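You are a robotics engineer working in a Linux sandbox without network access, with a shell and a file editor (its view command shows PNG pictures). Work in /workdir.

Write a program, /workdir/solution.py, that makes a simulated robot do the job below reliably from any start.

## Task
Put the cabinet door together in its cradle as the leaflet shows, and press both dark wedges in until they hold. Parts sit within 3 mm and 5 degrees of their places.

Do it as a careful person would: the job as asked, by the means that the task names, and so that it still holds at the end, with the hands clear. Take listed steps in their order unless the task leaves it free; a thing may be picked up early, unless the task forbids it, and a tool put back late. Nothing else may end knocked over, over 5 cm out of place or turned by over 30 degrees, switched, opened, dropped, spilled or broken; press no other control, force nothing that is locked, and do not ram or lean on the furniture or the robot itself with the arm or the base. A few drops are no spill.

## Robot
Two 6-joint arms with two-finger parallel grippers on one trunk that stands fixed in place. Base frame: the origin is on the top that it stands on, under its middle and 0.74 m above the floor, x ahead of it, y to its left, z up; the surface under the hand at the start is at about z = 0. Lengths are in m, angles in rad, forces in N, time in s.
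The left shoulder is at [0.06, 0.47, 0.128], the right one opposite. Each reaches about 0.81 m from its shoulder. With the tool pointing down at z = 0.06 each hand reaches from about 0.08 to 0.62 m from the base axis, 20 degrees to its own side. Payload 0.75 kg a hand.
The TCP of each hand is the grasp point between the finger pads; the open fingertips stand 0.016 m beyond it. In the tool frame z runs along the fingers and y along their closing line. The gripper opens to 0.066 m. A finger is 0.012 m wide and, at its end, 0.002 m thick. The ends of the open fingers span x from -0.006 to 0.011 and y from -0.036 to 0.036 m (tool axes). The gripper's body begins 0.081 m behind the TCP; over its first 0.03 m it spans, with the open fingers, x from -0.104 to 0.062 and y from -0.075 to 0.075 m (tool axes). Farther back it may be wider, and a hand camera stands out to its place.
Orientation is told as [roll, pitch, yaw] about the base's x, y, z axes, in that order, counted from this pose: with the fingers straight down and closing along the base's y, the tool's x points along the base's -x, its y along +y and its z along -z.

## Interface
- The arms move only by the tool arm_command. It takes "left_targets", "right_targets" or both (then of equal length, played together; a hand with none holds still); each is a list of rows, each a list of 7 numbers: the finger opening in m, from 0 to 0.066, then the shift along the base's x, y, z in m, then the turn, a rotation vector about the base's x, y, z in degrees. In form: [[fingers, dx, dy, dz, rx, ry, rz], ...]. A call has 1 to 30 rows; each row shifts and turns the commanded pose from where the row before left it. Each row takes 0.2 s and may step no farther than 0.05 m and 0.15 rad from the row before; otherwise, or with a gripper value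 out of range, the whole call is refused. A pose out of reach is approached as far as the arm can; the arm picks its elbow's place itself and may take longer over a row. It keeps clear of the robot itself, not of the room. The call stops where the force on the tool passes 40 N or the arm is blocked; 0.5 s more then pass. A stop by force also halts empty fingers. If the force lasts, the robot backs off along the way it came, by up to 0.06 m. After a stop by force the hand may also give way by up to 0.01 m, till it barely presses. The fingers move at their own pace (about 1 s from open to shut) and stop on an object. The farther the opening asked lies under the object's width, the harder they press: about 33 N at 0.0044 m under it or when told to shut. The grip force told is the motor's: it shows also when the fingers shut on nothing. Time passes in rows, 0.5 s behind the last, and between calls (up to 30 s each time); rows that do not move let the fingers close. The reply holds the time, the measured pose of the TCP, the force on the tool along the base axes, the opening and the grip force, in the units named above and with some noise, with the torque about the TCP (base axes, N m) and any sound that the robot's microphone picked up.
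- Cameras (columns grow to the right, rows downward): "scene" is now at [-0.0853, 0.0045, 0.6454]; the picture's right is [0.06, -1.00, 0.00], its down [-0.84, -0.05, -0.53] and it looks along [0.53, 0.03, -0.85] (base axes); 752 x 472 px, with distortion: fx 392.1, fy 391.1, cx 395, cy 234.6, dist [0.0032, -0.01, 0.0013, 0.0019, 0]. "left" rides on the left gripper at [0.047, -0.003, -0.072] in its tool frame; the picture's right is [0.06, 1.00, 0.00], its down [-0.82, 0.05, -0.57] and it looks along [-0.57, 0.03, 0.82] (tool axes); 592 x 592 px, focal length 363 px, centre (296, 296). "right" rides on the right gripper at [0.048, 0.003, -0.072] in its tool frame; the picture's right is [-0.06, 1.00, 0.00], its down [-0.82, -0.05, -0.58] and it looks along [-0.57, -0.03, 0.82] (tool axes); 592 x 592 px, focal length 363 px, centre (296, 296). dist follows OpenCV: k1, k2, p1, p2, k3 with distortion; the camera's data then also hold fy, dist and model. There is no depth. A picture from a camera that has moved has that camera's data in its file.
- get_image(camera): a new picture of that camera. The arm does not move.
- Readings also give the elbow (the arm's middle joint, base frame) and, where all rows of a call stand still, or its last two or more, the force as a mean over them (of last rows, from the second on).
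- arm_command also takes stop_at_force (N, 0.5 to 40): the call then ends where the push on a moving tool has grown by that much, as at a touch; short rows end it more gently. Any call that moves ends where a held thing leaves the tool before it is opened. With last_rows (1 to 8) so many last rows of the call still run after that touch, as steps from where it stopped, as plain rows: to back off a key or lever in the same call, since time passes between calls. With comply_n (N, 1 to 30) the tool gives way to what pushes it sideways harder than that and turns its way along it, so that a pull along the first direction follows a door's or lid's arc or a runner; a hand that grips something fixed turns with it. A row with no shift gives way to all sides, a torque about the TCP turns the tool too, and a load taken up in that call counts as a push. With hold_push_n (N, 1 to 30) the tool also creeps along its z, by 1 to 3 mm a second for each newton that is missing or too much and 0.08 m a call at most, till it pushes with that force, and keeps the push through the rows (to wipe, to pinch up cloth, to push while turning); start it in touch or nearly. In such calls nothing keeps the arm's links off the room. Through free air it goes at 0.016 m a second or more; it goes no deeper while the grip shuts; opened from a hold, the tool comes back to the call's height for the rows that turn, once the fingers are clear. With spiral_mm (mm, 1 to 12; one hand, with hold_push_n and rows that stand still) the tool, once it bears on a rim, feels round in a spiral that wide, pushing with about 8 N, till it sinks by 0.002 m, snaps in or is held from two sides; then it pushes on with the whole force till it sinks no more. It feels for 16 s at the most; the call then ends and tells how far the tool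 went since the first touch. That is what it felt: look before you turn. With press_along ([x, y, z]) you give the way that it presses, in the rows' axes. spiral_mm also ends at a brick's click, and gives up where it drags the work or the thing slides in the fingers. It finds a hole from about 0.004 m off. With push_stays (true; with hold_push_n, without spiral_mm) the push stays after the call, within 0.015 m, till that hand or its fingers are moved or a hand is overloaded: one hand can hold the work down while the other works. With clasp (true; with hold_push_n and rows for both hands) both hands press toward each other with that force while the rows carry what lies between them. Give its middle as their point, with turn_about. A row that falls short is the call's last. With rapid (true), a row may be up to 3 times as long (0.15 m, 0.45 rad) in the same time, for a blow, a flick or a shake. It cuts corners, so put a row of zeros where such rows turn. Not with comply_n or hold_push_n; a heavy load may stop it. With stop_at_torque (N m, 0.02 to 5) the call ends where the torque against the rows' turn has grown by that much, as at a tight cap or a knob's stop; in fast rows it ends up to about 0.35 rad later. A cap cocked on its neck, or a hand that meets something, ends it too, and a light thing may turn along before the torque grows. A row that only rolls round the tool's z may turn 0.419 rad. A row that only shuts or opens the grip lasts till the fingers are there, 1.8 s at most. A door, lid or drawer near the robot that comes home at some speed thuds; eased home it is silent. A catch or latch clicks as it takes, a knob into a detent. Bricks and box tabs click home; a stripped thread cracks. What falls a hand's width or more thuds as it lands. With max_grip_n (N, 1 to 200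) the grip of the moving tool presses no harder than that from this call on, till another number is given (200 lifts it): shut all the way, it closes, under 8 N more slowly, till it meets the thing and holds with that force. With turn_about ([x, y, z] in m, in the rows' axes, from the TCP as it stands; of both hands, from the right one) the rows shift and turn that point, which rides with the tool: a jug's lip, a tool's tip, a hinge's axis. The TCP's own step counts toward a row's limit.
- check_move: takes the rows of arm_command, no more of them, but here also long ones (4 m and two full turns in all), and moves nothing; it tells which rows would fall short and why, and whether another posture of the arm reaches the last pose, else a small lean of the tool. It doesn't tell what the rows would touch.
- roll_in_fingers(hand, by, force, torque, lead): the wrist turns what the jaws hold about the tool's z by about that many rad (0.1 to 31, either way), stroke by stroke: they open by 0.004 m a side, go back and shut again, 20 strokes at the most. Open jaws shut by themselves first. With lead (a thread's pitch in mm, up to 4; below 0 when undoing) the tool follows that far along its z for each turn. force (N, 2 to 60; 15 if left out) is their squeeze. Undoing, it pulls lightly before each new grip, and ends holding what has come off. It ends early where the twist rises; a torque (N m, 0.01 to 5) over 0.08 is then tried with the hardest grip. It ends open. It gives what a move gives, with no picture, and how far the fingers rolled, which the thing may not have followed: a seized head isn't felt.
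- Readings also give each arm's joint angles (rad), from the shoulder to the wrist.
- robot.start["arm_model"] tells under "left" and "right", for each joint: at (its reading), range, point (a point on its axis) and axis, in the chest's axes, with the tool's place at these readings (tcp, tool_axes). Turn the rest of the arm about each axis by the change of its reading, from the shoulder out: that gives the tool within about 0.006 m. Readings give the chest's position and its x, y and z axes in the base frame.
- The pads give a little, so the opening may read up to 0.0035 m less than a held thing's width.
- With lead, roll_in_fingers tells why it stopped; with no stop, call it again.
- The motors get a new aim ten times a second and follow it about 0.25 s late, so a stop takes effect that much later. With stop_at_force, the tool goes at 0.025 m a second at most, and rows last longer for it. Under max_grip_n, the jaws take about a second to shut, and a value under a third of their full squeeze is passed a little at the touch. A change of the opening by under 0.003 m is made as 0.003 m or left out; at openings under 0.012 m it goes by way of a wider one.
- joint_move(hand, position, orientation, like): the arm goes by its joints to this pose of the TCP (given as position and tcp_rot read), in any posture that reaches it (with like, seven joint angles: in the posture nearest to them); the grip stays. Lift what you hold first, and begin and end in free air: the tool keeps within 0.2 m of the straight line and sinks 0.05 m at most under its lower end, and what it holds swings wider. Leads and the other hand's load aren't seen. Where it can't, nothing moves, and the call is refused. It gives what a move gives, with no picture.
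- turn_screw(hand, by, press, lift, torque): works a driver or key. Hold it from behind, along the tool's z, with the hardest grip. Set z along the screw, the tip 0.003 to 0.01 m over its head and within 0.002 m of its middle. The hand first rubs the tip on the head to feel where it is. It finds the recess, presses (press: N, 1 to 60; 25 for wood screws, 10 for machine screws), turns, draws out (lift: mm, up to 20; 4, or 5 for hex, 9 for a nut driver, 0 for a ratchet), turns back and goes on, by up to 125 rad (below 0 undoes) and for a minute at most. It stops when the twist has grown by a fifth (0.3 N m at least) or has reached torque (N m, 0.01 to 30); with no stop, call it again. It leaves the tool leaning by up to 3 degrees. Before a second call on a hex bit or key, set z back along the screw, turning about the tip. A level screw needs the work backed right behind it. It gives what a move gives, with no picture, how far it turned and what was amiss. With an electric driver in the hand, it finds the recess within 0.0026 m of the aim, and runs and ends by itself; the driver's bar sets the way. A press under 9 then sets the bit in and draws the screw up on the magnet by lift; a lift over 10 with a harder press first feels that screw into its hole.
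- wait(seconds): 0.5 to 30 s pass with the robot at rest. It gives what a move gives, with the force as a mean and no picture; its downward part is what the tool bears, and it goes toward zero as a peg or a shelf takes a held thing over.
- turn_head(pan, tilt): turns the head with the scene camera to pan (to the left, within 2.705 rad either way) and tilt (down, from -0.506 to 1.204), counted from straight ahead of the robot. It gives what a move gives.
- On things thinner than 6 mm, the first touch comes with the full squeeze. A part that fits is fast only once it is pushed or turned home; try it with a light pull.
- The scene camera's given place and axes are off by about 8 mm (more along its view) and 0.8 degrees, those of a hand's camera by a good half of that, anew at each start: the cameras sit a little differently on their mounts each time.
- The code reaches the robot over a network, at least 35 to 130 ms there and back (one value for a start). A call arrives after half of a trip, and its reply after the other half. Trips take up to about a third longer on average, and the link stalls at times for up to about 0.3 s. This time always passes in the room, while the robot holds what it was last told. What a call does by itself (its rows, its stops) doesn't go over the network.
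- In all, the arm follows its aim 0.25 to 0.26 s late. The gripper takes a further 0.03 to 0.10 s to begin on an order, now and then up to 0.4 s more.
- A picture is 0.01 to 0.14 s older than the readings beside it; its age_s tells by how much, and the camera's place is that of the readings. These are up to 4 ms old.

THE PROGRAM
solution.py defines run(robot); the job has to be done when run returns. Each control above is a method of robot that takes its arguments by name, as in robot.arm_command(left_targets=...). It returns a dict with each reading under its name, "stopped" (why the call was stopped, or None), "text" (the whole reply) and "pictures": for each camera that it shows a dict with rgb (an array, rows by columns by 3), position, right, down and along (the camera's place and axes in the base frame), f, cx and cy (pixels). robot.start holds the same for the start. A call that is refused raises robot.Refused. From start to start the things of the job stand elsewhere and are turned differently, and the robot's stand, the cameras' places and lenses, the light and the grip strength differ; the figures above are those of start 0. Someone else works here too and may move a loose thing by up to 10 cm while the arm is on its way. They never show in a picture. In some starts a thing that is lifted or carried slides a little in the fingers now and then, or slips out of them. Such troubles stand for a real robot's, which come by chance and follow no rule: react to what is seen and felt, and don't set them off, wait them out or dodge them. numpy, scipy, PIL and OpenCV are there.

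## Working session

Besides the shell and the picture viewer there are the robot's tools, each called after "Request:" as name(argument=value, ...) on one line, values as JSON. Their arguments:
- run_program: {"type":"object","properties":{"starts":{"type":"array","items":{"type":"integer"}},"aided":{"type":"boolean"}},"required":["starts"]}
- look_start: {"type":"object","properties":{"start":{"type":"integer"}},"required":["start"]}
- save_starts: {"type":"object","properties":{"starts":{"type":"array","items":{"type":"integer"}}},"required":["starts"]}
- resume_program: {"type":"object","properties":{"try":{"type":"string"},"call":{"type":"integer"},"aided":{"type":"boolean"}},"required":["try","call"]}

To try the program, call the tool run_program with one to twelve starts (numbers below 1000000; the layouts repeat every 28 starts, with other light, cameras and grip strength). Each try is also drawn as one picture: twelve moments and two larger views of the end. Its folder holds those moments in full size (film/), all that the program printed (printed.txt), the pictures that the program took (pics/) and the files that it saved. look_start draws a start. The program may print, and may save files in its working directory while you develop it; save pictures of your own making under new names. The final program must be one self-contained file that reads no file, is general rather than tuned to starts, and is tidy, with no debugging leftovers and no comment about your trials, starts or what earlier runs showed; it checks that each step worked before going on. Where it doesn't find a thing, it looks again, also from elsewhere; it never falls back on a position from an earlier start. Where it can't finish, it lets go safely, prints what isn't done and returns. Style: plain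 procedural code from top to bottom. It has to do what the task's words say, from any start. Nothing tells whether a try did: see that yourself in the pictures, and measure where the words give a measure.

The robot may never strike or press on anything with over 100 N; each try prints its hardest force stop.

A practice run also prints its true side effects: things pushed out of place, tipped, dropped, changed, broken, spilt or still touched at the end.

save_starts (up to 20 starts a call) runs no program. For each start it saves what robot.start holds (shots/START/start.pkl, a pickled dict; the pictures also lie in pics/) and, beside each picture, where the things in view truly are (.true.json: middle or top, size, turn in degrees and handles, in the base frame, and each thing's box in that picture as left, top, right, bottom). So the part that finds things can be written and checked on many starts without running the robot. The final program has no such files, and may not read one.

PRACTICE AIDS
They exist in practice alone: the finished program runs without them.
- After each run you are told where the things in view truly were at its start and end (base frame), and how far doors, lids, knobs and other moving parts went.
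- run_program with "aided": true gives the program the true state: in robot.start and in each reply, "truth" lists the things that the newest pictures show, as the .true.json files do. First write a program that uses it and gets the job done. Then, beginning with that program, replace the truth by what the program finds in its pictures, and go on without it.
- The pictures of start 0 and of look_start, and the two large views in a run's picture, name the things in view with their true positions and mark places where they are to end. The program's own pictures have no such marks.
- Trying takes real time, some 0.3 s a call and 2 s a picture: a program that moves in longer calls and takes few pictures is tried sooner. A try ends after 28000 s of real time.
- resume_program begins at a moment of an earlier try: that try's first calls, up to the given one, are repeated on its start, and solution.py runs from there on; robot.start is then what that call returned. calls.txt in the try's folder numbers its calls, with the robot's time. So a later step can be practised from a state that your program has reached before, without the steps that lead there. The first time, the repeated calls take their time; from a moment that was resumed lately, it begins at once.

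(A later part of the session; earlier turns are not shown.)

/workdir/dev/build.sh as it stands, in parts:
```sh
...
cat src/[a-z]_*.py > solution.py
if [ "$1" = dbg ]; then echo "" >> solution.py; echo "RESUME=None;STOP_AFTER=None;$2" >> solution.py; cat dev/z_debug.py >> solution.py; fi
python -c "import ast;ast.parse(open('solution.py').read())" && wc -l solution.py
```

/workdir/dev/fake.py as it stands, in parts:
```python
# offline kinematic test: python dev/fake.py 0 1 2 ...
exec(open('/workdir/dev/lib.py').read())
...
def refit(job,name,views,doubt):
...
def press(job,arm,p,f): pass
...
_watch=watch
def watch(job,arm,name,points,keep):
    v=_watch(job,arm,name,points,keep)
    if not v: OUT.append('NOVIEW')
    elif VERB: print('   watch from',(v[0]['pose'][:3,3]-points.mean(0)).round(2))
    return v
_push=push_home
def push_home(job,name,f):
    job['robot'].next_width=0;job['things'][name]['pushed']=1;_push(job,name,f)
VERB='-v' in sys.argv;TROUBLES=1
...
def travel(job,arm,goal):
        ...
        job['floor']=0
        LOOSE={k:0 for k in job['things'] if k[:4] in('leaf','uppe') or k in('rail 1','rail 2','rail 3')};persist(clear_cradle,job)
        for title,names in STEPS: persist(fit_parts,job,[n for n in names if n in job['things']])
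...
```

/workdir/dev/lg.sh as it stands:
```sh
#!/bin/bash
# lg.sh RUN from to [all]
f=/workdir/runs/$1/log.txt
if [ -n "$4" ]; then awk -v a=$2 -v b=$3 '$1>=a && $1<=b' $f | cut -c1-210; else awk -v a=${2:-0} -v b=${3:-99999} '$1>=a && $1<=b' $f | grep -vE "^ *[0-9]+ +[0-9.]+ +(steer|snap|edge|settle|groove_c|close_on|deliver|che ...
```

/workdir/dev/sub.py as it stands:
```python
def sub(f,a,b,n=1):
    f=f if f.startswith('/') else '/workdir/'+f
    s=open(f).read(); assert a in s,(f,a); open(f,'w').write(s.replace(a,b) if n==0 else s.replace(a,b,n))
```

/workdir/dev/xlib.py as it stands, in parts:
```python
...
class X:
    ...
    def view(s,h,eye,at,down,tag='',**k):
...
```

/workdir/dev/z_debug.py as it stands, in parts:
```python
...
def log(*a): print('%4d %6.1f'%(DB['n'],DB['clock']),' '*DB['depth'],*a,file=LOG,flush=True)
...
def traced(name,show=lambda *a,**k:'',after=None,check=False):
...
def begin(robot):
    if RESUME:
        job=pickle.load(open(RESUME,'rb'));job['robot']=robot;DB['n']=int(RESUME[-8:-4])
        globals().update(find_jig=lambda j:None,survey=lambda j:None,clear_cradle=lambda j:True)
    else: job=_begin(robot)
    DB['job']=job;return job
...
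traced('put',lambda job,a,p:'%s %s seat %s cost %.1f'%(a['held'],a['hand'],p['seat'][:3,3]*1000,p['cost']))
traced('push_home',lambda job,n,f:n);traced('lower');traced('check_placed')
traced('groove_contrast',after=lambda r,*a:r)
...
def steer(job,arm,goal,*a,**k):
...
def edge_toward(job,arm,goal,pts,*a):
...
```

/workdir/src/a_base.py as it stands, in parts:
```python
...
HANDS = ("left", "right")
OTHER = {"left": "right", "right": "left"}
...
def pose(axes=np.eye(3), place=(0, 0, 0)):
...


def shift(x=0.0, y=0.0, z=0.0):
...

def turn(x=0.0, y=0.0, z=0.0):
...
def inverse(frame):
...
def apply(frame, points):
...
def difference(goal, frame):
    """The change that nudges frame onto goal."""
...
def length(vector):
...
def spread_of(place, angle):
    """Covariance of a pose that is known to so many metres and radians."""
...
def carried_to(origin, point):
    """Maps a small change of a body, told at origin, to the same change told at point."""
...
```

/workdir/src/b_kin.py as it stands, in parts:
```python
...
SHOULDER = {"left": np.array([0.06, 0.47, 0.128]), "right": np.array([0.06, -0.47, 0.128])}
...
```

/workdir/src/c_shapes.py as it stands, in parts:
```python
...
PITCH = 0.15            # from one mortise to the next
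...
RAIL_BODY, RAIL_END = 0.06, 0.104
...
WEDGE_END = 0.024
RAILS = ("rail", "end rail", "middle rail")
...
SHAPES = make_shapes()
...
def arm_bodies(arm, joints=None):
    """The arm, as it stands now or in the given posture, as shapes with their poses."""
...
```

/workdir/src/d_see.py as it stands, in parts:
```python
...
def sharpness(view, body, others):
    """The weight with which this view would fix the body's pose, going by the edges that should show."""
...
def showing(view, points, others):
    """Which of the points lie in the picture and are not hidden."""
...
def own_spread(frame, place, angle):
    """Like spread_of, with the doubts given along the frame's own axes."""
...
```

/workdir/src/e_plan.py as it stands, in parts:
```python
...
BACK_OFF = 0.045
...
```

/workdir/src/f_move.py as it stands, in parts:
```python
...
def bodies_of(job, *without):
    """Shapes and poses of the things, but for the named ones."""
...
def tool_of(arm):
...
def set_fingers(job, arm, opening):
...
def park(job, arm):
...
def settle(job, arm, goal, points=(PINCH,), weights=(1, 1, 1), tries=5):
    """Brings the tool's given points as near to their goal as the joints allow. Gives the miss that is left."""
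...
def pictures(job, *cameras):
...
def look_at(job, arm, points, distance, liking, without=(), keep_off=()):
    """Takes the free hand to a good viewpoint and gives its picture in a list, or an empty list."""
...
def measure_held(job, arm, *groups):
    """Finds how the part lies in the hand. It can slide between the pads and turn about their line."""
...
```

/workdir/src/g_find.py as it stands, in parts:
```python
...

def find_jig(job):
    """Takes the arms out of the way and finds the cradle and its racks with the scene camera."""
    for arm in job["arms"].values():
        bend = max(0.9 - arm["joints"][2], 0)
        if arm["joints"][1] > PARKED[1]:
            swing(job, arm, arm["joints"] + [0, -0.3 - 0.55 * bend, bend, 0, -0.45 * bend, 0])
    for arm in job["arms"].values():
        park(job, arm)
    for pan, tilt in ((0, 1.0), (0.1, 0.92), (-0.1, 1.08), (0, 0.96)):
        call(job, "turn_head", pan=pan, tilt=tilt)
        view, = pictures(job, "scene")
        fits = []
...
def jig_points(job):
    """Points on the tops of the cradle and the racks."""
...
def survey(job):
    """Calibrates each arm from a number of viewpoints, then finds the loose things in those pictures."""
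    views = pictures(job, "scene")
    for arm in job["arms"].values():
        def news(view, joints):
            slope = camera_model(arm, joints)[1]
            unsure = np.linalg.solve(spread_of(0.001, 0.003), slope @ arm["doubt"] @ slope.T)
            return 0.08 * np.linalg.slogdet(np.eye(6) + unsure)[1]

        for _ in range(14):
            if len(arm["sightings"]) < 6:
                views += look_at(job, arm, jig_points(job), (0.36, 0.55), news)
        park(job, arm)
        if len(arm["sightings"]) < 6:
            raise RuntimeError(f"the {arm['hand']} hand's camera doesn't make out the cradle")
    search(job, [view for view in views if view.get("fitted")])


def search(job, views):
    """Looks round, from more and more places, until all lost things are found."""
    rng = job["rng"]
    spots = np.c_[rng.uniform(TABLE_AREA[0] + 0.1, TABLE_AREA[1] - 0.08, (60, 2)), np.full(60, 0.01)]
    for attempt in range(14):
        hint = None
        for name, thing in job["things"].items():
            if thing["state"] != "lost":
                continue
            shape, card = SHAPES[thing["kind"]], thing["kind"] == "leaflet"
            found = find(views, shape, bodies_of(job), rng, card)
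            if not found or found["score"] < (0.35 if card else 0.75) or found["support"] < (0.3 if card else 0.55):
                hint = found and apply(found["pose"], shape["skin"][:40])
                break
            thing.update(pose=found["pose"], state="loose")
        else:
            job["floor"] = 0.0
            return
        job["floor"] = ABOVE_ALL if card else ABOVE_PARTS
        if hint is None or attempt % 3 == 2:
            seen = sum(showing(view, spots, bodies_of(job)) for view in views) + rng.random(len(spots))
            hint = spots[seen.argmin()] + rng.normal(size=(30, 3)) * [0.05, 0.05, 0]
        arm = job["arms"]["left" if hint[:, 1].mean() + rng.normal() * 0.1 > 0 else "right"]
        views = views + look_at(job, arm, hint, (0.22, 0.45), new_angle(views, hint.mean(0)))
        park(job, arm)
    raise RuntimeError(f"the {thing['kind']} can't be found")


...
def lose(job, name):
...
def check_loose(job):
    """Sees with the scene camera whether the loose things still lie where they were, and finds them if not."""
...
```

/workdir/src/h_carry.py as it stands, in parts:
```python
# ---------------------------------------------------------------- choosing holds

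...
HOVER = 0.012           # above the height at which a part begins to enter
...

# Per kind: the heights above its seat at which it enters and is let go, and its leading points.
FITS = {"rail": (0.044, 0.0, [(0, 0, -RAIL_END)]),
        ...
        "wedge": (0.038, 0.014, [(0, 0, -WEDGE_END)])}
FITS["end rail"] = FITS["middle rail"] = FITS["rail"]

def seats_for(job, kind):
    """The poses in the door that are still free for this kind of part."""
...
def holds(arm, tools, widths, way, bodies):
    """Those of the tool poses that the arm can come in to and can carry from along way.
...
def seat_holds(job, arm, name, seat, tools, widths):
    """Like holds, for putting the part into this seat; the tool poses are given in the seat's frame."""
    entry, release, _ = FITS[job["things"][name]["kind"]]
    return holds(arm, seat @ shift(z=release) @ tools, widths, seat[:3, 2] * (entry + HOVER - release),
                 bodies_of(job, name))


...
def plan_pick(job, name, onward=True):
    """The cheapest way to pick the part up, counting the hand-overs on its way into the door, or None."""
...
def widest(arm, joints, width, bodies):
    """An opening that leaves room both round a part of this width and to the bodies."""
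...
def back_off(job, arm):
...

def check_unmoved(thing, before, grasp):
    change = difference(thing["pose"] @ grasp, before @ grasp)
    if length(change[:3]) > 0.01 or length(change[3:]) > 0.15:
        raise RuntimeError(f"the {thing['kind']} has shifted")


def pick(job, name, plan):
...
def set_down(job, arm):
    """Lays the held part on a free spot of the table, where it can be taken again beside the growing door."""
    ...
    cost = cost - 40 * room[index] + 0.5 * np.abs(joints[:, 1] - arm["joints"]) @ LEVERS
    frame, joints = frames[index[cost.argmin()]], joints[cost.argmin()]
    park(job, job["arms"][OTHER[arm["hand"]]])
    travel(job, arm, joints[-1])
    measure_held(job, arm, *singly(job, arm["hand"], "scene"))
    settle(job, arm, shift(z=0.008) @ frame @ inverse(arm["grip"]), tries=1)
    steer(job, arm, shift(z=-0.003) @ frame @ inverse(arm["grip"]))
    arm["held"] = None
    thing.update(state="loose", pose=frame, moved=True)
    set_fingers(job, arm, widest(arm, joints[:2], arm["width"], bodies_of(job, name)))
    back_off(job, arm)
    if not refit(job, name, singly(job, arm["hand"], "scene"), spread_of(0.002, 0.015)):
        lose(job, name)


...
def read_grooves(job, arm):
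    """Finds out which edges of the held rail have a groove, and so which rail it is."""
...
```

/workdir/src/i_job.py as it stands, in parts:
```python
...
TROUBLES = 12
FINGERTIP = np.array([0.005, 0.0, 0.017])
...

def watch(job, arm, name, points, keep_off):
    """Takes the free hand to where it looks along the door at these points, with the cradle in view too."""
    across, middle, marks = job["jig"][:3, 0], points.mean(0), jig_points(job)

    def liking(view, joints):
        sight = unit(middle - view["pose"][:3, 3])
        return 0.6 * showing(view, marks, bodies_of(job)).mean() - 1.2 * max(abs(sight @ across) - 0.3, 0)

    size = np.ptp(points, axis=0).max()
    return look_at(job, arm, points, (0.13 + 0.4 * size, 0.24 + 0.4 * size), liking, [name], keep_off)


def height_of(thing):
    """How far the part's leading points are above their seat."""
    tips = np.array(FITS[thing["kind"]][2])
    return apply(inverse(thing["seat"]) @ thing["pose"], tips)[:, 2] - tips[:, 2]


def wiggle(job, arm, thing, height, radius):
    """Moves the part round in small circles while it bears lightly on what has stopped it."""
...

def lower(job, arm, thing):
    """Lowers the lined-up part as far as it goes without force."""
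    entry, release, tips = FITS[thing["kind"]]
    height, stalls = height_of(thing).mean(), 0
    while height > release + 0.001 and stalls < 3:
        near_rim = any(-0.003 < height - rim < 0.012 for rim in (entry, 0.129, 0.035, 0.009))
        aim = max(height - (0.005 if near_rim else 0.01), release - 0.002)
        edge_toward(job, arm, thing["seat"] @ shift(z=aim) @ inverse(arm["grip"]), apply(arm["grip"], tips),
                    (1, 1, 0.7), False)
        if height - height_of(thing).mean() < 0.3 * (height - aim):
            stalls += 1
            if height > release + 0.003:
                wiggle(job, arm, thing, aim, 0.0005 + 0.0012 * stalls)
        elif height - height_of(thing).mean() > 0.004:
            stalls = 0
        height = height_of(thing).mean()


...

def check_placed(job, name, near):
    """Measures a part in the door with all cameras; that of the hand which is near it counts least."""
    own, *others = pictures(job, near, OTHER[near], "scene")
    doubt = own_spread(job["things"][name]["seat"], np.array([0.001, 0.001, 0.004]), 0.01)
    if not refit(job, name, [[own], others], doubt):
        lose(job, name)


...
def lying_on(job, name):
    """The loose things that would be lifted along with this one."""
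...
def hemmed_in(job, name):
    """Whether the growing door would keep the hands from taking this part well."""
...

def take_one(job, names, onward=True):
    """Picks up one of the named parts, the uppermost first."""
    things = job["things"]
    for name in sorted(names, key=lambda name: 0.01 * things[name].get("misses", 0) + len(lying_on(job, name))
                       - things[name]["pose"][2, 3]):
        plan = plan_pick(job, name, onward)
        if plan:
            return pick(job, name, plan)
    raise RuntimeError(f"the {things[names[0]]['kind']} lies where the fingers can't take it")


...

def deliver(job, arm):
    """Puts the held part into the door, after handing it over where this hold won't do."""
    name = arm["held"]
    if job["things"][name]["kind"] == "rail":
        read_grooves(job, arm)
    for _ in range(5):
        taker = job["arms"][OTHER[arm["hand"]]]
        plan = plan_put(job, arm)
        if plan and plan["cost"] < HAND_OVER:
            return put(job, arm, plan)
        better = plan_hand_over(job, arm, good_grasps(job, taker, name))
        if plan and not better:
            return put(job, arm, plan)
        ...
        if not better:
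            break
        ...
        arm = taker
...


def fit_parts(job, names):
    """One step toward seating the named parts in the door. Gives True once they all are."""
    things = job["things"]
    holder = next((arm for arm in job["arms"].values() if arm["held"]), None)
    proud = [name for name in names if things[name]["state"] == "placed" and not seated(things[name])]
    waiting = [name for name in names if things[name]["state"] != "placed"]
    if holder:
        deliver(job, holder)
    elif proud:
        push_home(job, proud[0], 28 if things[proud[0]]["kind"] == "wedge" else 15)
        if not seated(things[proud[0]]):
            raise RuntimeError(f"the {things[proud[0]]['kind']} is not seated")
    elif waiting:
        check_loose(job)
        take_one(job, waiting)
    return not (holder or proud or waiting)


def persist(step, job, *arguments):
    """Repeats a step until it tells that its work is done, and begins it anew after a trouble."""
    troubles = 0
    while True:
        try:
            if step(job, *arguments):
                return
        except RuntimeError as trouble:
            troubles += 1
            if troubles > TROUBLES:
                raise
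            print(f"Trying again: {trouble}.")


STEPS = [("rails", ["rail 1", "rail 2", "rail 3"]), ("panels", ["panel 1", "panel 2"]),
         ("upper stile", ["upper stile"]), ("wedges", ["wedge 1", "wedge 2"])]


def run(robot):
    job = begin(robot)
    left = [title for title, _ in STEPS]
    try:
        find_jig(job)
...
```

```bash
cd /workdir; dev/lg.sh 013_start1 639 646 a; dev/lg.sh 013_start1 663 672 a;  dev/lg.sh 013_start1 573 587 a; dev/lg.sh 013_start1 488 518 a | cut -c1-140
```

```text
 639  680.0    snap scene s0.91 n210 [-0.0 0.0 -0.0|0.0 -0.0 -0.0] 
 639  680.0    refit wedge 1 True 638:s0.93 w0.73 n57 moved [-0.4 -0.3 -0.8|0.7 0.1 0.1] seat [1.3 0.8 41.5|-1.0 0.2 0.1]
 639  680.0    lower 
 640  681.5     edge [[-1.3, -0.7, 5.0]] -> [[0.1, 0.4, 0.3]] F [-1. -0.  1.]
 641  682.5     edge [[0.1, 0.1, 5.0]] -> [[0.7, -0.6, -0.8]] F [-1. -2.  0.]
 642  683.5     edge [[0.7, -1.3, 9.9]] -> [[-0.7, -0.9, -0.9]] F [ 0. -1.  1.]
 643  684.5     edge [[-0.7, -1.3, 4.9]] -> [[-1.2, 0.3, -1.1]] F [-0. -1.  2.]
 645  685.5    snap left s0.83 n126 [-0.1 -0.1 -0.1|0.0 -0.0 0.0] 
 646  685.5    snap scene s0.92 n210 [-0.0 0.0 -0.0|-0.0 -0.0 0.0] 
 646  685.5    refit wedge 1 False 645:s0.00 w0.00 n0 moved [0.0 0.0 0.0|0.0 0.0 0.0] seat [1.2 -0.1 13.8|-0.4 0.2 0.4]
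 646  685.5    !! the wedge can't be made out in the hand
 646  685.5   !! the wedge can't be made out in the hand
 646  685.5  deliver 
 646  685.5   put wedge 1 right seat [ 303.17 -139.18  207.6 ] cost 0.0
 663  702.2    snap scene s0.93 n216 [-0.0 0.0 -0.0|0.0 -0.0 -0.0] 
 663  702.2    refit wedge 1 True 662:s0.86 w0.72 n53 moved [-0.0 -0.2 -0.0|-1.8 0.4 -2.0] seat [0.3 0.1 40.8|2.1 -0.4 -1.9]
 663  702.2    lower 
 664  703.7     edge [[-0.5, -1.3, 4.9]] -> [[1.7, -0.2, 2.4]] F [-0. -0.  4.]
 665  704.7     edge [[1.7, -0.4, 5.0]] -> [[1.0, -0.1, 5.1]] F [-0. -4.  8.]
 665  704.7     wiggle 33.2
 666  708.9      -> [34.21]
 667  709.9     edge [[-0.1, -0.6, 5.0]] -> [[0.3, 1.0, 1.5]] F [-1. -1. -0.]
 668  710.9     edge [[0.3, 0.5, 10.1]] -> [[0.8, 0.6, -1.8]] F [-0. -0.  2.]
 669  711.9     edge [[0.8, 0.1, 5.0]] -> [[-0.4, 0.3, -1.1]] F [ 0. -0.  2.]
 671  712.9    snap left s0.67 n190 [-0.3 -0.2 0.1|-0.0 0.0 0.0] 
 672  712.9    snap scene s0.91 n216 [-0.0 0.0 -0.0|-0.0 -0.0 0.0] 
 672  712.9    refit wedge 1 False 671:s0.00 w0.00 n0 moved [0.0 0.0 0.0|0.0 0.0 0.0] seat [0.4 -0.2 12.6|-0.2 -0.1 -0.0]
 672  712.9    !! the wedge can't be made out in the hand
 672  712.9   !! the wedge can't be made out in the hand
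 672  712.9  deliver 
 672  712.9   put wedge 1 right seat [ 303.17 -139.18  207.6 ] cost 0.0
 573  613.6    snap scene s0.93 n218 [-0.0 0.0 -0.0|0.0 -0.0 -0.0] 
 573  613.6    refit upper stile True 572:s0.88 w0.71 n114 moved [0.1 -0.0 -0.0|0.0 -0.4 0.1] seat [-0.5 0.4 48.5|0.5 -0.3 0.2]
 573  613.6    lower 
 574  615.3     edge [[0.2, 0.5, 3.8], [-0.9, 0.5, 6.2]] -> [[-1.7, -1.1, 0.9], [-0.6, -1.2, -2.0]] F [-2. -4. -3.]
 575  616.3     edge [[-1.7, -1.1, 6.4], [-0.6, -1.2, 3.6]] -> [[-0.2, 0.1, 0.5], [0.0, 0.1, 1.3]] F [3. 5. 1.]
 576  617.4     edge [[-0.2, 0.1, 4.6], [0.0, 0.1, 5.4]] -> [[-0.6, -0.4, 3.8], [-1.4, -0.4, 3.2]] F [-0. -1.  0.]
 577  618.4     edge [[-0.6, -0.4, 5.3], [-1.4, -0.4, 4.7]] -> [[-0.3, 0.8, 1.6], [-0.1, 0.8, 1.4]] F [1. 1. 2.]
 578  619.3     edge [[-0.3, 0.8, 5.1], [-0.1, 0.8, 4.9]] -> [[-1.6, 1.2, 3.2], [-0.3, 1.2, 5.7]] F [2. 5. 3.]
 578  619.3     wiggle 28.8
 579  623.5      -> [29.2  29.36]
 580  624.5     edge [[-1.6, -0.6, 9.9], [-2.3, -0.6, 10.1]] -> [[0.3, 0.3, -1.5], [-0.6, 0.3, -1.6]] F [3. 4. 0.]
 581  625.5     edge [[0.3, 0.3, 5.0], [-0.6, 0.3, 5.0]] -> [[-0.1, 0.1, -0.1], [-0.8, 0.1, -0.7]] F [2. 4. 1.]
 582  626.5     edge [[-0.1, 0.1, 5.3], [-0.8, 0.1, 4.7]] -> [[-0.3, 0.2, -0.4], [0.1, 0.2, -1.0]] F [3. 3. 1.]
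 583  627.5     edge [[-0.3, 0.2, 5.3], [0.1, 0.2, 4.7]] -> [[0.7, -0.2, 2.8], [0.3, -0.2, 2.1]] F [ 1.  2. -1.]
 584  628.5     edge [[0.7, -0.2, 6.4], [0.3, -0.2, 5.7]] -> [[0.1, -0.1, 1.7], [0.5, -0.1, 2.0]] F [2. 2. 4.]
 586  629.5    snap left s0.90 n290 [-0.1 -0.2 -0.0|0.0 0.0 0.0] 
 587  629.5    snap scene s0.91 n214 [-0.0 0.0 0.0|-0.0 -0.0 0.0] 
 587  629.5    refit upper stile True 586:s0.91 w0.72 n93 moved [0.3 0.4 -0.1|-0.1 -0.3 -0.3] seat [0.5 0.3 -0.4|0.0 -0.6 -0.4]
 488  525.1    snap scene s0.93 n224 [-0.0 0.0 -0.0|-0.0 -0.0 -0.0] 
 488  525.1    refit panel 2 True 487:s0.87 w0.44 n107 moved [0.2 -0.2 0.2|0.1 -0.1 -0.1] seat [0.4 0.1 176.4|0.4 -0.1 -0.5]
 488  525.1    lower 
 489  526.8     edge [[0.1, 0.5, 4.6], [1.0, 0.5, 5.4]] -> [[0.5, 0.9, -1.6], [0.2, 0.9, -1.1]] F [ 3. -3.  1.]
 490  527.8     edge [[0.5, 0.9, 4.7], [0.2, 0.9, 5.3]] -> [[0.2, -0.4, -1.0], [-0.2, -0.4, 0.4]] F [ 0.  0. -1.]
 491  528.7     edge [[0.2, -0.4, 9.3], [-0.2, -0.4, 10.7]] -> [[-0.7, 0.2, -1.9], [-1.1, 0.2, -1.2]] F [ 3. -3.  1.]
 492  529.7     edge [[-0.7, 0.2, 9.6], [-1.1, 0.2, 10.4]] -> [[0.3, 0.6, -0.0], [0.1, 0.6, 0.3]] F [ 2. -4.  1.]
 493  530.9     edge [[0.3, 0.6, 9.8], [0.1, 0.6, 10.2]] -> [[0.1, -0.2, -0.3], [-0.1, -0.2, -0.6]] F [ 3. -4. -0.]
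 494  531.9     edge [[0.1, -0.2, 5.1], [-0.1, -0.2, 4.9]] -> [[-1.8, -0.0, 0.7], [-0.8, -0.0, 1.3]] F [ 1. -0.  2.]
 495  532.9     edge [[-1.8, -0.0, 4.7], [-0.8, -0.0, 5.3]] -> [[-0.5, -1.2, 6.1], [-0.2, -1.3, 4.6]] F [ 2. -3.  4.]
 495  532.9     wiggle 123.8
 496  537.1      -> [128.61 127.44]
 497  538.1     edge [[-0.5, -2.3, 5.6], [-0.3, -2.3, 4.4]] -> [[-2.2, -1.9, 3.9], [-1.9, -1.9, 3.1]] F [ 0. -1.  6.]
 498  539.0     edge [[-2.2, -1.9, 5.4], [-1.9, -1.9, 4.6]] -> [[-2.3, -2.0, 4.9], [-1.7, -2.0, 4.1]] F [ 0. -5.  8.]
 498  539.0     wiggle 121.5
 499  543.2      -> [125.9  124.59]
 500  544.2     edge [[-1.4, -3.0, 10.7], [-0.7, -3.0, 9.3]] -> [[-1.3, -2.9, 5.6], [-0.7, -2.9, 3.8]] F [ 1. -3.  1.]
 501  545.2     edge [[-1.3, -2.9, 10.9], [-0.7, -2.9, 9.1]] -> [[-1.4, -1.6, 0.8], [-0.8, -1.6, 0.9]] F [-0. -4.  1.]
 502  546.2     edge [[-1.4, -1.6, 10.0], [-0.8, -1.6, 10.0]] -> [[-0.8, -1.4, 1.1], [-0.7, -1.4, 0.4]] F [ 2. -6.  1.]
 503  547.2     edge [[-0.8, -1.4, 10.3], [-0.7, -1.4, 9.7]] -> [[0.0, -1.3, -0.5], [0.1, -1.3, -0.9]] F [ 3. -6.  1.]
 504  548.2     edge [[0.0, -1.3, 10.2], [0.1, -1.3, 9.8]] -> [[-0.0, -1.1, 0.8], [0.3, -1.1, 0.4]] F [ 2. -5.  0.]
 505  549.1     edge [[-0.0, -1.1, 10.2], [0.3, -1.1, 9.8]] -> [[1.0, -1.5, 0.7], [1.1, -1.5, 0.3]] F [ 1. -5.  0.]
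 506  550.1     edge [[1.0, -1.5, 10.2], [1.1, -1.5, 9.8]] -> [[1.2, -0.9, 1.9], [0.7, -0.9, 1.6]] F [ 1. -5.  1.]
 507  551.1     edge [[1.2, -0.9, 10.2], [0.7, -0.9, 9.8]] -> [[-1.1, -0.4, -1.2], [-1.0, -0.4, -1.0]] F [ 2. -5.  1.]
 508  552.1     edge [[-1.1, -0.4, 9.9], [-1.0, -0.4, 10.1]] -> [[-0.0, -0.5, -0.4], [-0.2, -0.5, -0.6]] F [ 2. -4.  1.]
 509  553.1     edge [[-0.0, -0.5, 5.1], [-0.2, -0.5, 4.9]] -> [[0.3, -0.7, 1.9], [0.2, -0.7, 1.9]] F [ 0. -1. -1.]
 510  554.1     edge [[0.3, -0.7, 5.0], [0.2, -0.7, 5.0]] -> [[-1.0, 0.3, -1.8], [-0.8, 0.3, -0.3]] F [-0. -2.  0.]
 511  555.1     edge [[-1.0, 0.3, 4.2], [-0.8, 0.3, 5.8]] -> [[0.6, 0.1, -2.4], [0.3, 0.1, -0.9]] F [ 1. -2.  0.]
 512  556.0     edge [[0.6, 0.1, 9.3], [0.3, 0.1, 10.7]] -> [[-0.9, -0.1, -1.6], [-0.7, -0.1, -0.8]] F [ 1. -3. -0.]
 513  557.0     edge [[-0.9, -0.1, 4.6], [-0.7, -0.1, 5.4]] -> [[0.4, -0.2, 1.2], [0.6, -0.2, 2.0]] F [ 0. -0.  1.]
 514  558.1     edge [[0.4, -0.2, 4.6], [0.6, -0.2, 5.4]] -> [[0.2, -0.3, 0.4], [0.1, -0.3, 1.4]] F [-1. -2. -1.]
 515  559.1     edge [[0.2, -0.3, 4.5], [0.1, -0.3, 5.5]] -> [[-0.9, 0.7, -1.2], [-0.8, 0.6, 1.0]] F [-2.  1.  1.]
 517  560.2    snap right s0.94 n97 [0.1 -0.2 0.0|-0.0 0.0 0.0] 
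 518  560.2    snap scene s0.91 n209 [-0.0 0.0 -0.0|-0.0 0.0 0.0] 
 518  560.2    refit panel 2 True 517:s0.78 w0.48 n61 moved [-0.1 0.1 0.1|0.4 -0.1 0.2] seat [0.0 -0.5 2.4|1.5 1.0 0.1]
```

```bash
cd /workdir; python - <<'E'
import sys;sys.path.insert(0,'dev')
from sub import sub
s=open('src/i_job.py').read()
def between(a,b,new):
    global s
    i=s.index(a);j=s.index(b,i) if b else len(s);s=s[:i]+new+s[j:]
between('def watch(','def height_of','''def watch(job, arm, name, frame, points, keep_off=()):
    """Takes the free hand to where its camera best adds to the scene camera in placing these points of a part."""
    body, others, marks = (SHAPES[job["things"][name]["kind"]], frame), bodies_of(job, name), jig_points(job)
    scene = {**job["scene lens"], "pose": job["scene"][0], "robot": arm_bodies(job["arms"][OTHER[arm["hand"]]])}
    known = np.linalg.inv(spread_of(0.003, 0.03)) + sharpness(scene, body, others) / 4
    points = apply(frame, points)
    carries = np.array([carried_to(frame[:3, 3], point)[:3] for point in points])

    def liking(view, joints):
        doubt = carries @ np.linalg.inv(known + sharpness(view, body, others)) @ np.swapaxes(carries, 1, 2)
        blur = np.einsum("nii,i", doubt, [1, 1, 0.2]) / len(points) + 0.0002 ** 2
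        return 0.5 * showing(view, marks, bodies_of(job)).mean() - 0.6 * np.log(blur)

    around = np.vstack([points + offset for offset in job["rng"].normal(size=(16, 3)) * [0.006, 0.008, 0.006]])
    size = np.ptp(around, axis=0).max()
    return look_at(job, arm, around + [0, 0, 0.012], (0.13 + 0.4 * size, 0.24 + 0.4 * size), liking, [name], keep_off)


''')
between('def lower(','def check_placed','''def lower(job, arm, thing, stop):
    """Lowers the lined-up part to this height, or as far as it goes without force."""
    fit = FITS[thing["kind"]]
    height, stalls = height_of(thing).mean(), 0
    while height > stop + 0.001 and stalls < 3:
        near_rim = any(-0.003 < height - rim < 0.012 for rim in fit["rims"])
        aim = max(height - (0.005 if near_rim else 0.01), stop - 0.002)
        edge_toward(job, arm, thing["seat"] @ shift(z=aim) @ inverse(arm["grip"]), apply(arm["grip"], fit["tips"]),
                    (1, 1, 0.7), False)
        if height - height_of(thing).mean() < 0.3 * (height - aim):
            stalls += 1
            if height > stop + 0.003:
                wiggle(job, arm, thing, aim, 0.0005 + 0.0012 * stalls)
        elif height - height_of(thing).mean() > 0.004:
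            stalls = 0
        height = height_of(thing).mean()


def draw_out(job, arm):
    """Lifts the held part straight up if it stands in the door."""
    thing = job["things"][arm["held"]]
    for seat in seats_for(job, thing["kind"]):
        place = apply(inverse(seat), thing["pose"][:3, 3])
        rise = FITS[thing["kind"]]["rims"][0] + HOVER - place[2]
        if length(place[:2]) < 0.015 and 0.008 < rise < 0.2:
            steer(job, arm, shift(z=rise) @ tool_of(arm))


def put(job, arm, plan):
    """Lines the held part up over its seat, lowers it in and lets go."""
    name, watcher = arm["held"], job["arms"][OTHER[arm["hand"]]]
    thing, seat = job["things"][name], plan["seat"]
    fit = FITS[thing["kind"]]
    tips, above = fit["tips"], seat @ shift(z=fit["rims"][0] + 0.004)
    arm["grip"] = arm["grip"] @ plan["flip"]
    thing["seat"] = seat
    park(job, watcher)
    travel(job, arm, plan["joints"][-1])
    planned = thing["pose"]
    views = watch(job, watcher, name, planned, tips, [body for at in plan["joints"] for body in arm_bodies(arm, at)])
    measure_held(job, arm, pictures(job, arm["hand"]), views + pictures(job, "scene"))
    check_unmoved(thing, planned, inverse(arm["grip"]), 2)
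    for attempt in range(3):
        for _ in range(4):
            settle(job, arm, above @ inverse(arm["grip"]), apply(arm["grip"], tips), (1, 1, 0.3))
            before = thing["pose"]
            measure_held(job, arm, pictures(job, watcher["hand"], "scene"))
            if np.abs(apply(before, tips) - apply(thing["pose"], tips)).max() < 0.001:
                break
        lower(job, arm, thing, fit["check"])
        measure_held(job, arm, pictures(job, watcher["hand"], "scene"))
        astray = (apply(thing["pose"], tips) - apply(seat, tips)) @ seat[:3, :2]
        if height_of(thing).max() < fit["check"] + 0.006 and np.abs(astray).max() < 0.005:
            break
        draw_out(job, arm)
    else:
        raise RuntimeError(f"the {thing['kind']} doesn't go in")
    if fit["release"] < fit["check"]:
        lower(job, arm, thing, fit["release"])
    arm["held"] = None
    thing.update(state="placed", pushes=0, pose=seat @ shift(z=height_of(thing).mean() / 2))
    set_fingers(job, arm, widest(arm, plan["joints"][:2], arm["width"], bodies_of(job, name)))
    back_off(job, arm)
    check_placed(job, name, pictures(job, *HANDS, "scene"))


''')
between('def check_placed','# -------','''def check_placed(job, name, views):
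    """Measures how high a part stands in the door. One that has left its slot counts as loose again."""
    thing = job["things"][name]
    thing["pose"] = thing["seat"] @ shift(z=max(height_of(thing).mean(), 0))
    doubt = own_spread(thing["seat"], np.array([0.0005, 0.0007, 0.003]), np.array([0.015, 0.005, 0.005]))
    if not refit(job, name, [views], doubt):
        lose(job, name)
    if length(apply(inverse(thing["seat"]), thing["pose"][:3, 3])[:2]) > 0.006:
        thing["state"] = "loose"
        raise RuntimeError(f"the {thing['kind']} stands askew")


def push_home(job, name):
    """Presses on the top of a placed part, on the side that stands higher, with the shut fingertips."""
    thing = job["things"][name]
    fit, down = FITS[thing["kind"]], -thing["seat"][:3, 2]
    top = np.r_[0, fit["push"][0] * np.sign(fit["tips"][height_of(thing).argmax()][1]), SHAPES[thing["kind"]]["high"][2]]
    tools = np.array([turn(x=np.pi) @ turn(z=roll) @ turn(y=lean) @ shift(*-FINGERTIP)
                      for roll in np.radians(np.arange(0, 360, 15)) for lean in (0, 0.2, -0.2, 0.4, -0.4)])
    plans = []
    for hand, arm in job["arms"].items():
        index, joints, cost = holds(arm, pose(thing["seat"][:3, :3], apply(thing["pose"], top)) @ tools,
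                                    np.zeros(len(tools)), np.zeros(3), bodies_of(job, name))
        cost = cost + 4 * (1 + tools[index, 2, 2]) + length(SHOULDER[hand] - thing["pose"][:3, 3])
        plans += [(cost[k], hand, index[k], joints[k]) for k in range(len(index))]
    thing["pushes"] += 1
    if not plans:
        raise RuntimeError(f"the {thing['kind']} can't be reached from above")
    _, hand, index, joints = min(plans, key=lambda plan: plan[0])
    arm, watcher = job["arms"][hand], job["arms"][OTHER[hand]]
    park(job, watcher)
    set_fingers(job, arm, 0)
    travel(job, arm, joints[0])
    views = watch(job, watcher, name, thing["pose"], [top], [body for at in joints for body in arm_bodies(arm, at)])
    check_placed(job, name, views + pictures(job, hand, "scene"))
    touch = pose(thing["seat"][:3, :3], apply(thing["pose"], top)) @ tools[index]
    settle(job, arm, shift(*-0.005 * down) @ touch, [FINGERTIP], (1, 1, 0.3))
    try:
        for _ in range(12):
            before = apply(tool_of(arm), FINGERTIP)
            sunk = (before - apply(touch, FINGERTIP)) @ down
            steer(job, arm, shift(*(sunk + 0.005) * down) @ touch)
            if (apply(tool_of(arm), FINGERTIP) - before) @ down < 0.001 or sunk > height_of(thing).max() + 0.003:
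                break
        for share in (0.5, 0.8, 1, 1, 1, 0.3):
            press(job, arm, FINGERTIP, down * fit["push"][1] * share)
        thing["pressed"] = True
    finally:
        steer(job, arm, shift(*-BACK_OFF * down) @ touch)
    thing["pose"] = shift(*down * height_of(thing).mean() / 2) @ thing["pose"]
    check_placed(job, name, pictures(job, *HANDS, "scene"))


def seated(thing):
    if thing["state"] != "placed" or (thing["kind"] == "wedge" and not thing.get("pressed")):
        return False
    return height_of(thing).mean() < 0.0025 and height_of(thing).max() < 0.0035


''')
between('def take_one','def deliver','''def in_the_way(job):
    """Whether the upper stile should be moved aside now, before the door grows beside it."""
    stile = job["things"]["upper stile"]
    return stile.get("moves", 0) < 2 and not lying_on(job, "upper stile") and hemmed_in(job, "upper stile")


def take_one(job, names):
    """Picks up one of the named parts: the uppermost first, and before others one that the door would hem in."""
    things = job["things"]
    for name in sorted(names, key=lambda name: 0.01 * things[name].get("misses", 0) + len(lying_on(job, name))
                       - things[name]["pose"][2, 3] - 0.03 * (things[name]["kind"] in RAILS and hemmed_in(job, name))):
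        plan = plan_pick(job, name)
        if plan:
            return pick(job, name, plan)
    raise RuntimeError(f"the {things[names[0]]['kind']} lies where the fingers can't take it")


''')
between('def deliver','    for _ in range(5)','''def deliver(job, arm):
    """Puts the held part into the door, after handing it over where this hold won't do."""
    name = arm["held"]
    draw_out(job, arm)
    if job["things"][name]["kind"] == "rail":
        read_grooves(job, arm)
''')
between('def fit_parts','STEPS =','''def fit_parts(job, names):
    """One step toward seating the named parts in the door. Gives True once there is nothing more to do."""
    things = job["things"]
    holder = next((arm for arm in job["arms"].values() if arm["held"]), None)
    proud = [name for name in names
             if things[name]["state"] == "placed" and not seated(things[name]) and things[name]["pushes"] < 3]
    waiting = [name for name in names if things[name]["state"] != "placed"]
    if holder and holder["held"] not in names:
        set_down(job, holder)
    elif holder:
        deliver(job, holder)
    elif proud:
        push_home(job, proud[0])
    elif waiting:
        check_loose(job)
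        aside = things["upper stile"]["state"] == "loose" and "upper stile" not in names and in_the_way(job)
        plan = aside and plan_pick(job, "upper stile", onward=False)
        if plan:
            pick(job, "upper stile", plan)
        else:
            take_one(job, waiting)
    return not (holder or proud or waiting)


def persist(step, job, *arguments):
    """Repeats a step until it tells that its work is done, and begins it anew after a trouble."""
    troubles = 0
    while True:
        try:
            for arm in job["arms"].values():
                if not arm["held"] and arm["opening"] == 0 and arm["width"] > 0.003:
                    set_fingers(job, arm, arm["width"] + 0.012)
            if step(job, *arguments):
                return
        except RuntimeError as trouble:
            troubles += 1
            if troubles > TROUBLES:
                raise
            print(f"Trying again: {trouble}.")


''')
s=s.replace('''        find_jig(job)
        survey(job)
        persist(clear_cradle, job)
''','''        persist(find_jig, job)
        persist(survey, job)
''')
s=s.replace('tips = np.array(FITS[thing["kind"]][2])','tips = np.array(FITS[thing["kind"]]["tips"])')
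open('src/i_job.py','w').write(s)

s=open('src/h_carry.py').read()
between('# Per kind: the heights','FITS["end rail"]','''# Per kind: its leading points; the heights above its seat at which they pass a rim, at which it is checked
# and at which it is let go; how far from its middle and how hard it is pushed home.
FITS = {"rail": {"tips": [(0, 0, -RAIL_END)], "rims": (0.044, 0.035), "check": 0.0, "release": 0.0, "push": (0, 15)},
        "panel": {"tips": [(0, -0.06, -0.068), (0, 0.06, -0.068)], "rims": (0.173, 0.129, 0.009),
                  "check": 0.004, "release": 0.004, "push": (0.015, 15)},
        "upper stile": {"tips": [(0, -PITCH, -0.0225), (0, PITCH, -0.0225)], "rims": (0.044, 0.035, 0.008),
                        "check": 0.0, "release": 0.0, "push": (0.1, 20)},
        "wedge": {"tips": [(0, 0, -WEDGE_END)], "rims": (0.038,), "check": 0.026, "release": 0.014, "push": (0, 30)}}
''')
s=s.replace('''    entry, release, _ = FITS[job["things"][name]["kind"]]
    return holds(arm, seat @ shift(z=release) @ tools, widths, seat[:3, 2] * (entry + HOVER - release),
                 bodies_of(job, name))''','''    fit = FITS[job["things"][name]["kind"]]
    return holds(arm, seat @ shift(z=fit["release"]) @ tools, widths,
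                 seat[:3, 2] * (fit["rims"][0] + HOVER - fit["release"]), bodies_of(job, name))''')
s=s.replace('''def check_unmoved(thing, before, grasp):
    change = difference(thing["pose"] @ grasp, before @ grasp)
    if length(change[:3]) > 0.01 or length(change[3:]) > 0.15:''','''def check_unmoved(thing, before, grasp, leeway=1):
    change = difference(thing["pose"] @ grasp, before @ grasp) / leeway
    if length(change[:3]) > 0.01 or length(change[3:]) > 0.15:''')
s=s.replace('thing.update(state="loose", pose=frame, moved=True)','thing.update(state="loose", pose=frame, moves=thing.get("moves", 0) + 1)')
open('src/h_carry.py','w').write(s)
sub('src/g_find.py','''    search(job, [view for view in views if view.get("fitted")])
''','''    search(job, [view for view in views if view.get("fitted")])
    return True
''')
sub('src/g_find.py','''        for _ in range(14):
            if len(arm["sightings"]) < 6:''','''        for attempt in range(14):
            if len(arm["sightings"]) < 6 or attempt < 2:''')
sub('dev/fake.py',";persist(clear_cradle,job)","")
sub('dev/fake.py',"def watch(job,arm,name,points,keep):\n    v=_watch(job,arm,name,points,keep)","def watch(job,arm,name,frame,points,keep):\n    v=_watch(job,arm,name,frame,points,keep);points=apply(frame,points)")
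sub('dev/fake.py',"def push_home(job,name,f):\n    job['robot'].next_width=0;job['things'][name]['pushed']=1;_push(job,name,f)","def push_home(job,name):\n    job['robot'].next_width=0;job['things'][name]['pushed']=1;_push(job,name)")
sub('dev/z_debug.py',"globals().update(find_jig=lambda j:None,survey=lambda j:None,clear_cradle=lambda j:True)","globals().update(find_jig=lambda j:True,survey=lambda j:True)")
sub('dev/z_debug.py',"traced('push_home',lambda job,n,f:n)","traced('push_home',lambda job,n:n)")
E
export OMP_NUM_THREADS=1 OPENBLAS_NUM_THREADS=1; (timeout 560 python dev/fake.py 27 0 3 4 10 12 17 19 20 22 23 24 26 > v/f1.txt 2>&1 &  timeout 560 python dev/fake.py 1 2 5 7 9 11 14 15 16 18 21 25 8 > v/f2.txt 2>&1; wait); cat v/f1.txt v/f2.txt | sed -E 's/\| cpu.*//' | cut -c1-330
```

```text
  fake: unreachable row
Trying again: the left arm can't follow a straight line here.
  fake: unreachable row
27 [0.315 0.03 ] 14 pen-0.00 L(0.1) [end 0.15 0.1] R(2.0) [mid 0.00 0.1] L(1.6) [end -0.15 0.9] [end -0.15 0.9] FAIL the left arm can't follow a straight line here 
Traceback (most recent call last):
  File "/workdir/dev/fake.py", line 105, in <module>
    for title,names in STEPS: persist(fit_parts,job,[n for n in names if n in job['things']])
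                              ~~~~~~~^^^^^^^^^^^^^^^^^^^^^^^^^^^^^^^^^^^^^^^^^^^^^^^^^^^^^^^^
  File "/workdir/src/i_job.py", line 271, in persist
    if step(job, *arguments):
       ~~~~^^^^^^^^^^^^^^^^^
  File "/workdir/src/i_job.py", line 249, in fit_parts
    deliver(job, holder)
    ~~~~~~~^^^^^^^^^^^^^
  File "/workdir/src/i_job.py", line 227, in deliver
    return put(job, arm, plan)
  File "/workdir/dev/fake.py", line 73, in put
    _put(job,arm,plan)
    ~~~~^^^^^^^^^^^^^^
  File "/workdir/src/i_job.py", line 91, in put
    views = watch(job, watcher, name, planned, tips, [body for at in plan["joints"] for body in arm_bodies(arm, at)])
  File "/workdir/dev/fake.py", line 79, in watch
    v=_watch(job,arm,name,frame,points,keep);points=apply(frame,points)
  File "/workdir/src/i_job.py", line 35, in watch
    return look_at(job, arm, around + [0, 0, 0.012], (0.13 + 0.4 * size, 0.24 + 0.4 * size), liking, [name], keep_off)
  File "/workdir/src/f_move.py", line 312, in look_at
    joints = viewpoint(job, arm, points, distance, liking, without, keep_off)
  File "/workdir/src/f_move.py", line 304, in viewpoint
    if worth > most:
       ^^^^^^^^^^^^
ValueError: The truth value of an array with more than one element is ambiguous. Use a.any() or a.all()
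Traceback (most recent call last):
  File "/workdir/dev/fake.py", line 105, in <module>
    for title,names in STEPS: persist(fit_parts,job,[n for n in names if n in job['things']])
                              ~~~~~~~^^^^^^^^^^^^^^^^^^^^^^^^^^^^^^^^^^^^^^^^^^^^^^^^^^^^^^^^
  File "/workdir/src/i_job.py", line 271, in persist
    if step(job, *arguments):
       ~~~~^^^^^^^^^^^^^^^^^
  File "/workdir/src/i_job.py", line 249, in fit_parts
    deliver(job, holder)
    ~~~~~~~^^^^^^^^^^^^^
  File "/workdir/src/i_job.py", line 227, in deliver
    return put(job, arm, plan)
  File "/workdir/dev/fake.py", line 73, in put
    _put(job,arm,plan)
    ~~~~^^^^^^^^^^^^^^
  File "/workdir/src/i_job.py", line 91, in put
    views = watch(job, watcher, name, planned, tips, [body for at in plan["joints"] for body in arm_bodies(arm, at)])
  File "/workdir/dev/fake.py", line 79, in watch
    v=_watch(job,arm,name,frame,points,keep);points=apply(frame,points)
  File "/workdir/src/i_job.py", line 35, in watch
    return look_at(job, arm, around + [0, 0, 0.012], (0.13 + 0.4 * size, 0.24 + 0.4 * size), liking, [name], keep_off)
  File "/workdir/src/f_move.py", line 312, in look_at
    joints = viewpoint(job, arm, points, distance, liking, without, keep_off)
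  File "/workdir/src/f_move.py", line 304, in viewpoint
    if worth > most:
       ^^^^^^^^^^^^
ValueError: The truth value of an array with more than one element is ambiguous. Use a.any() or a.all()
```

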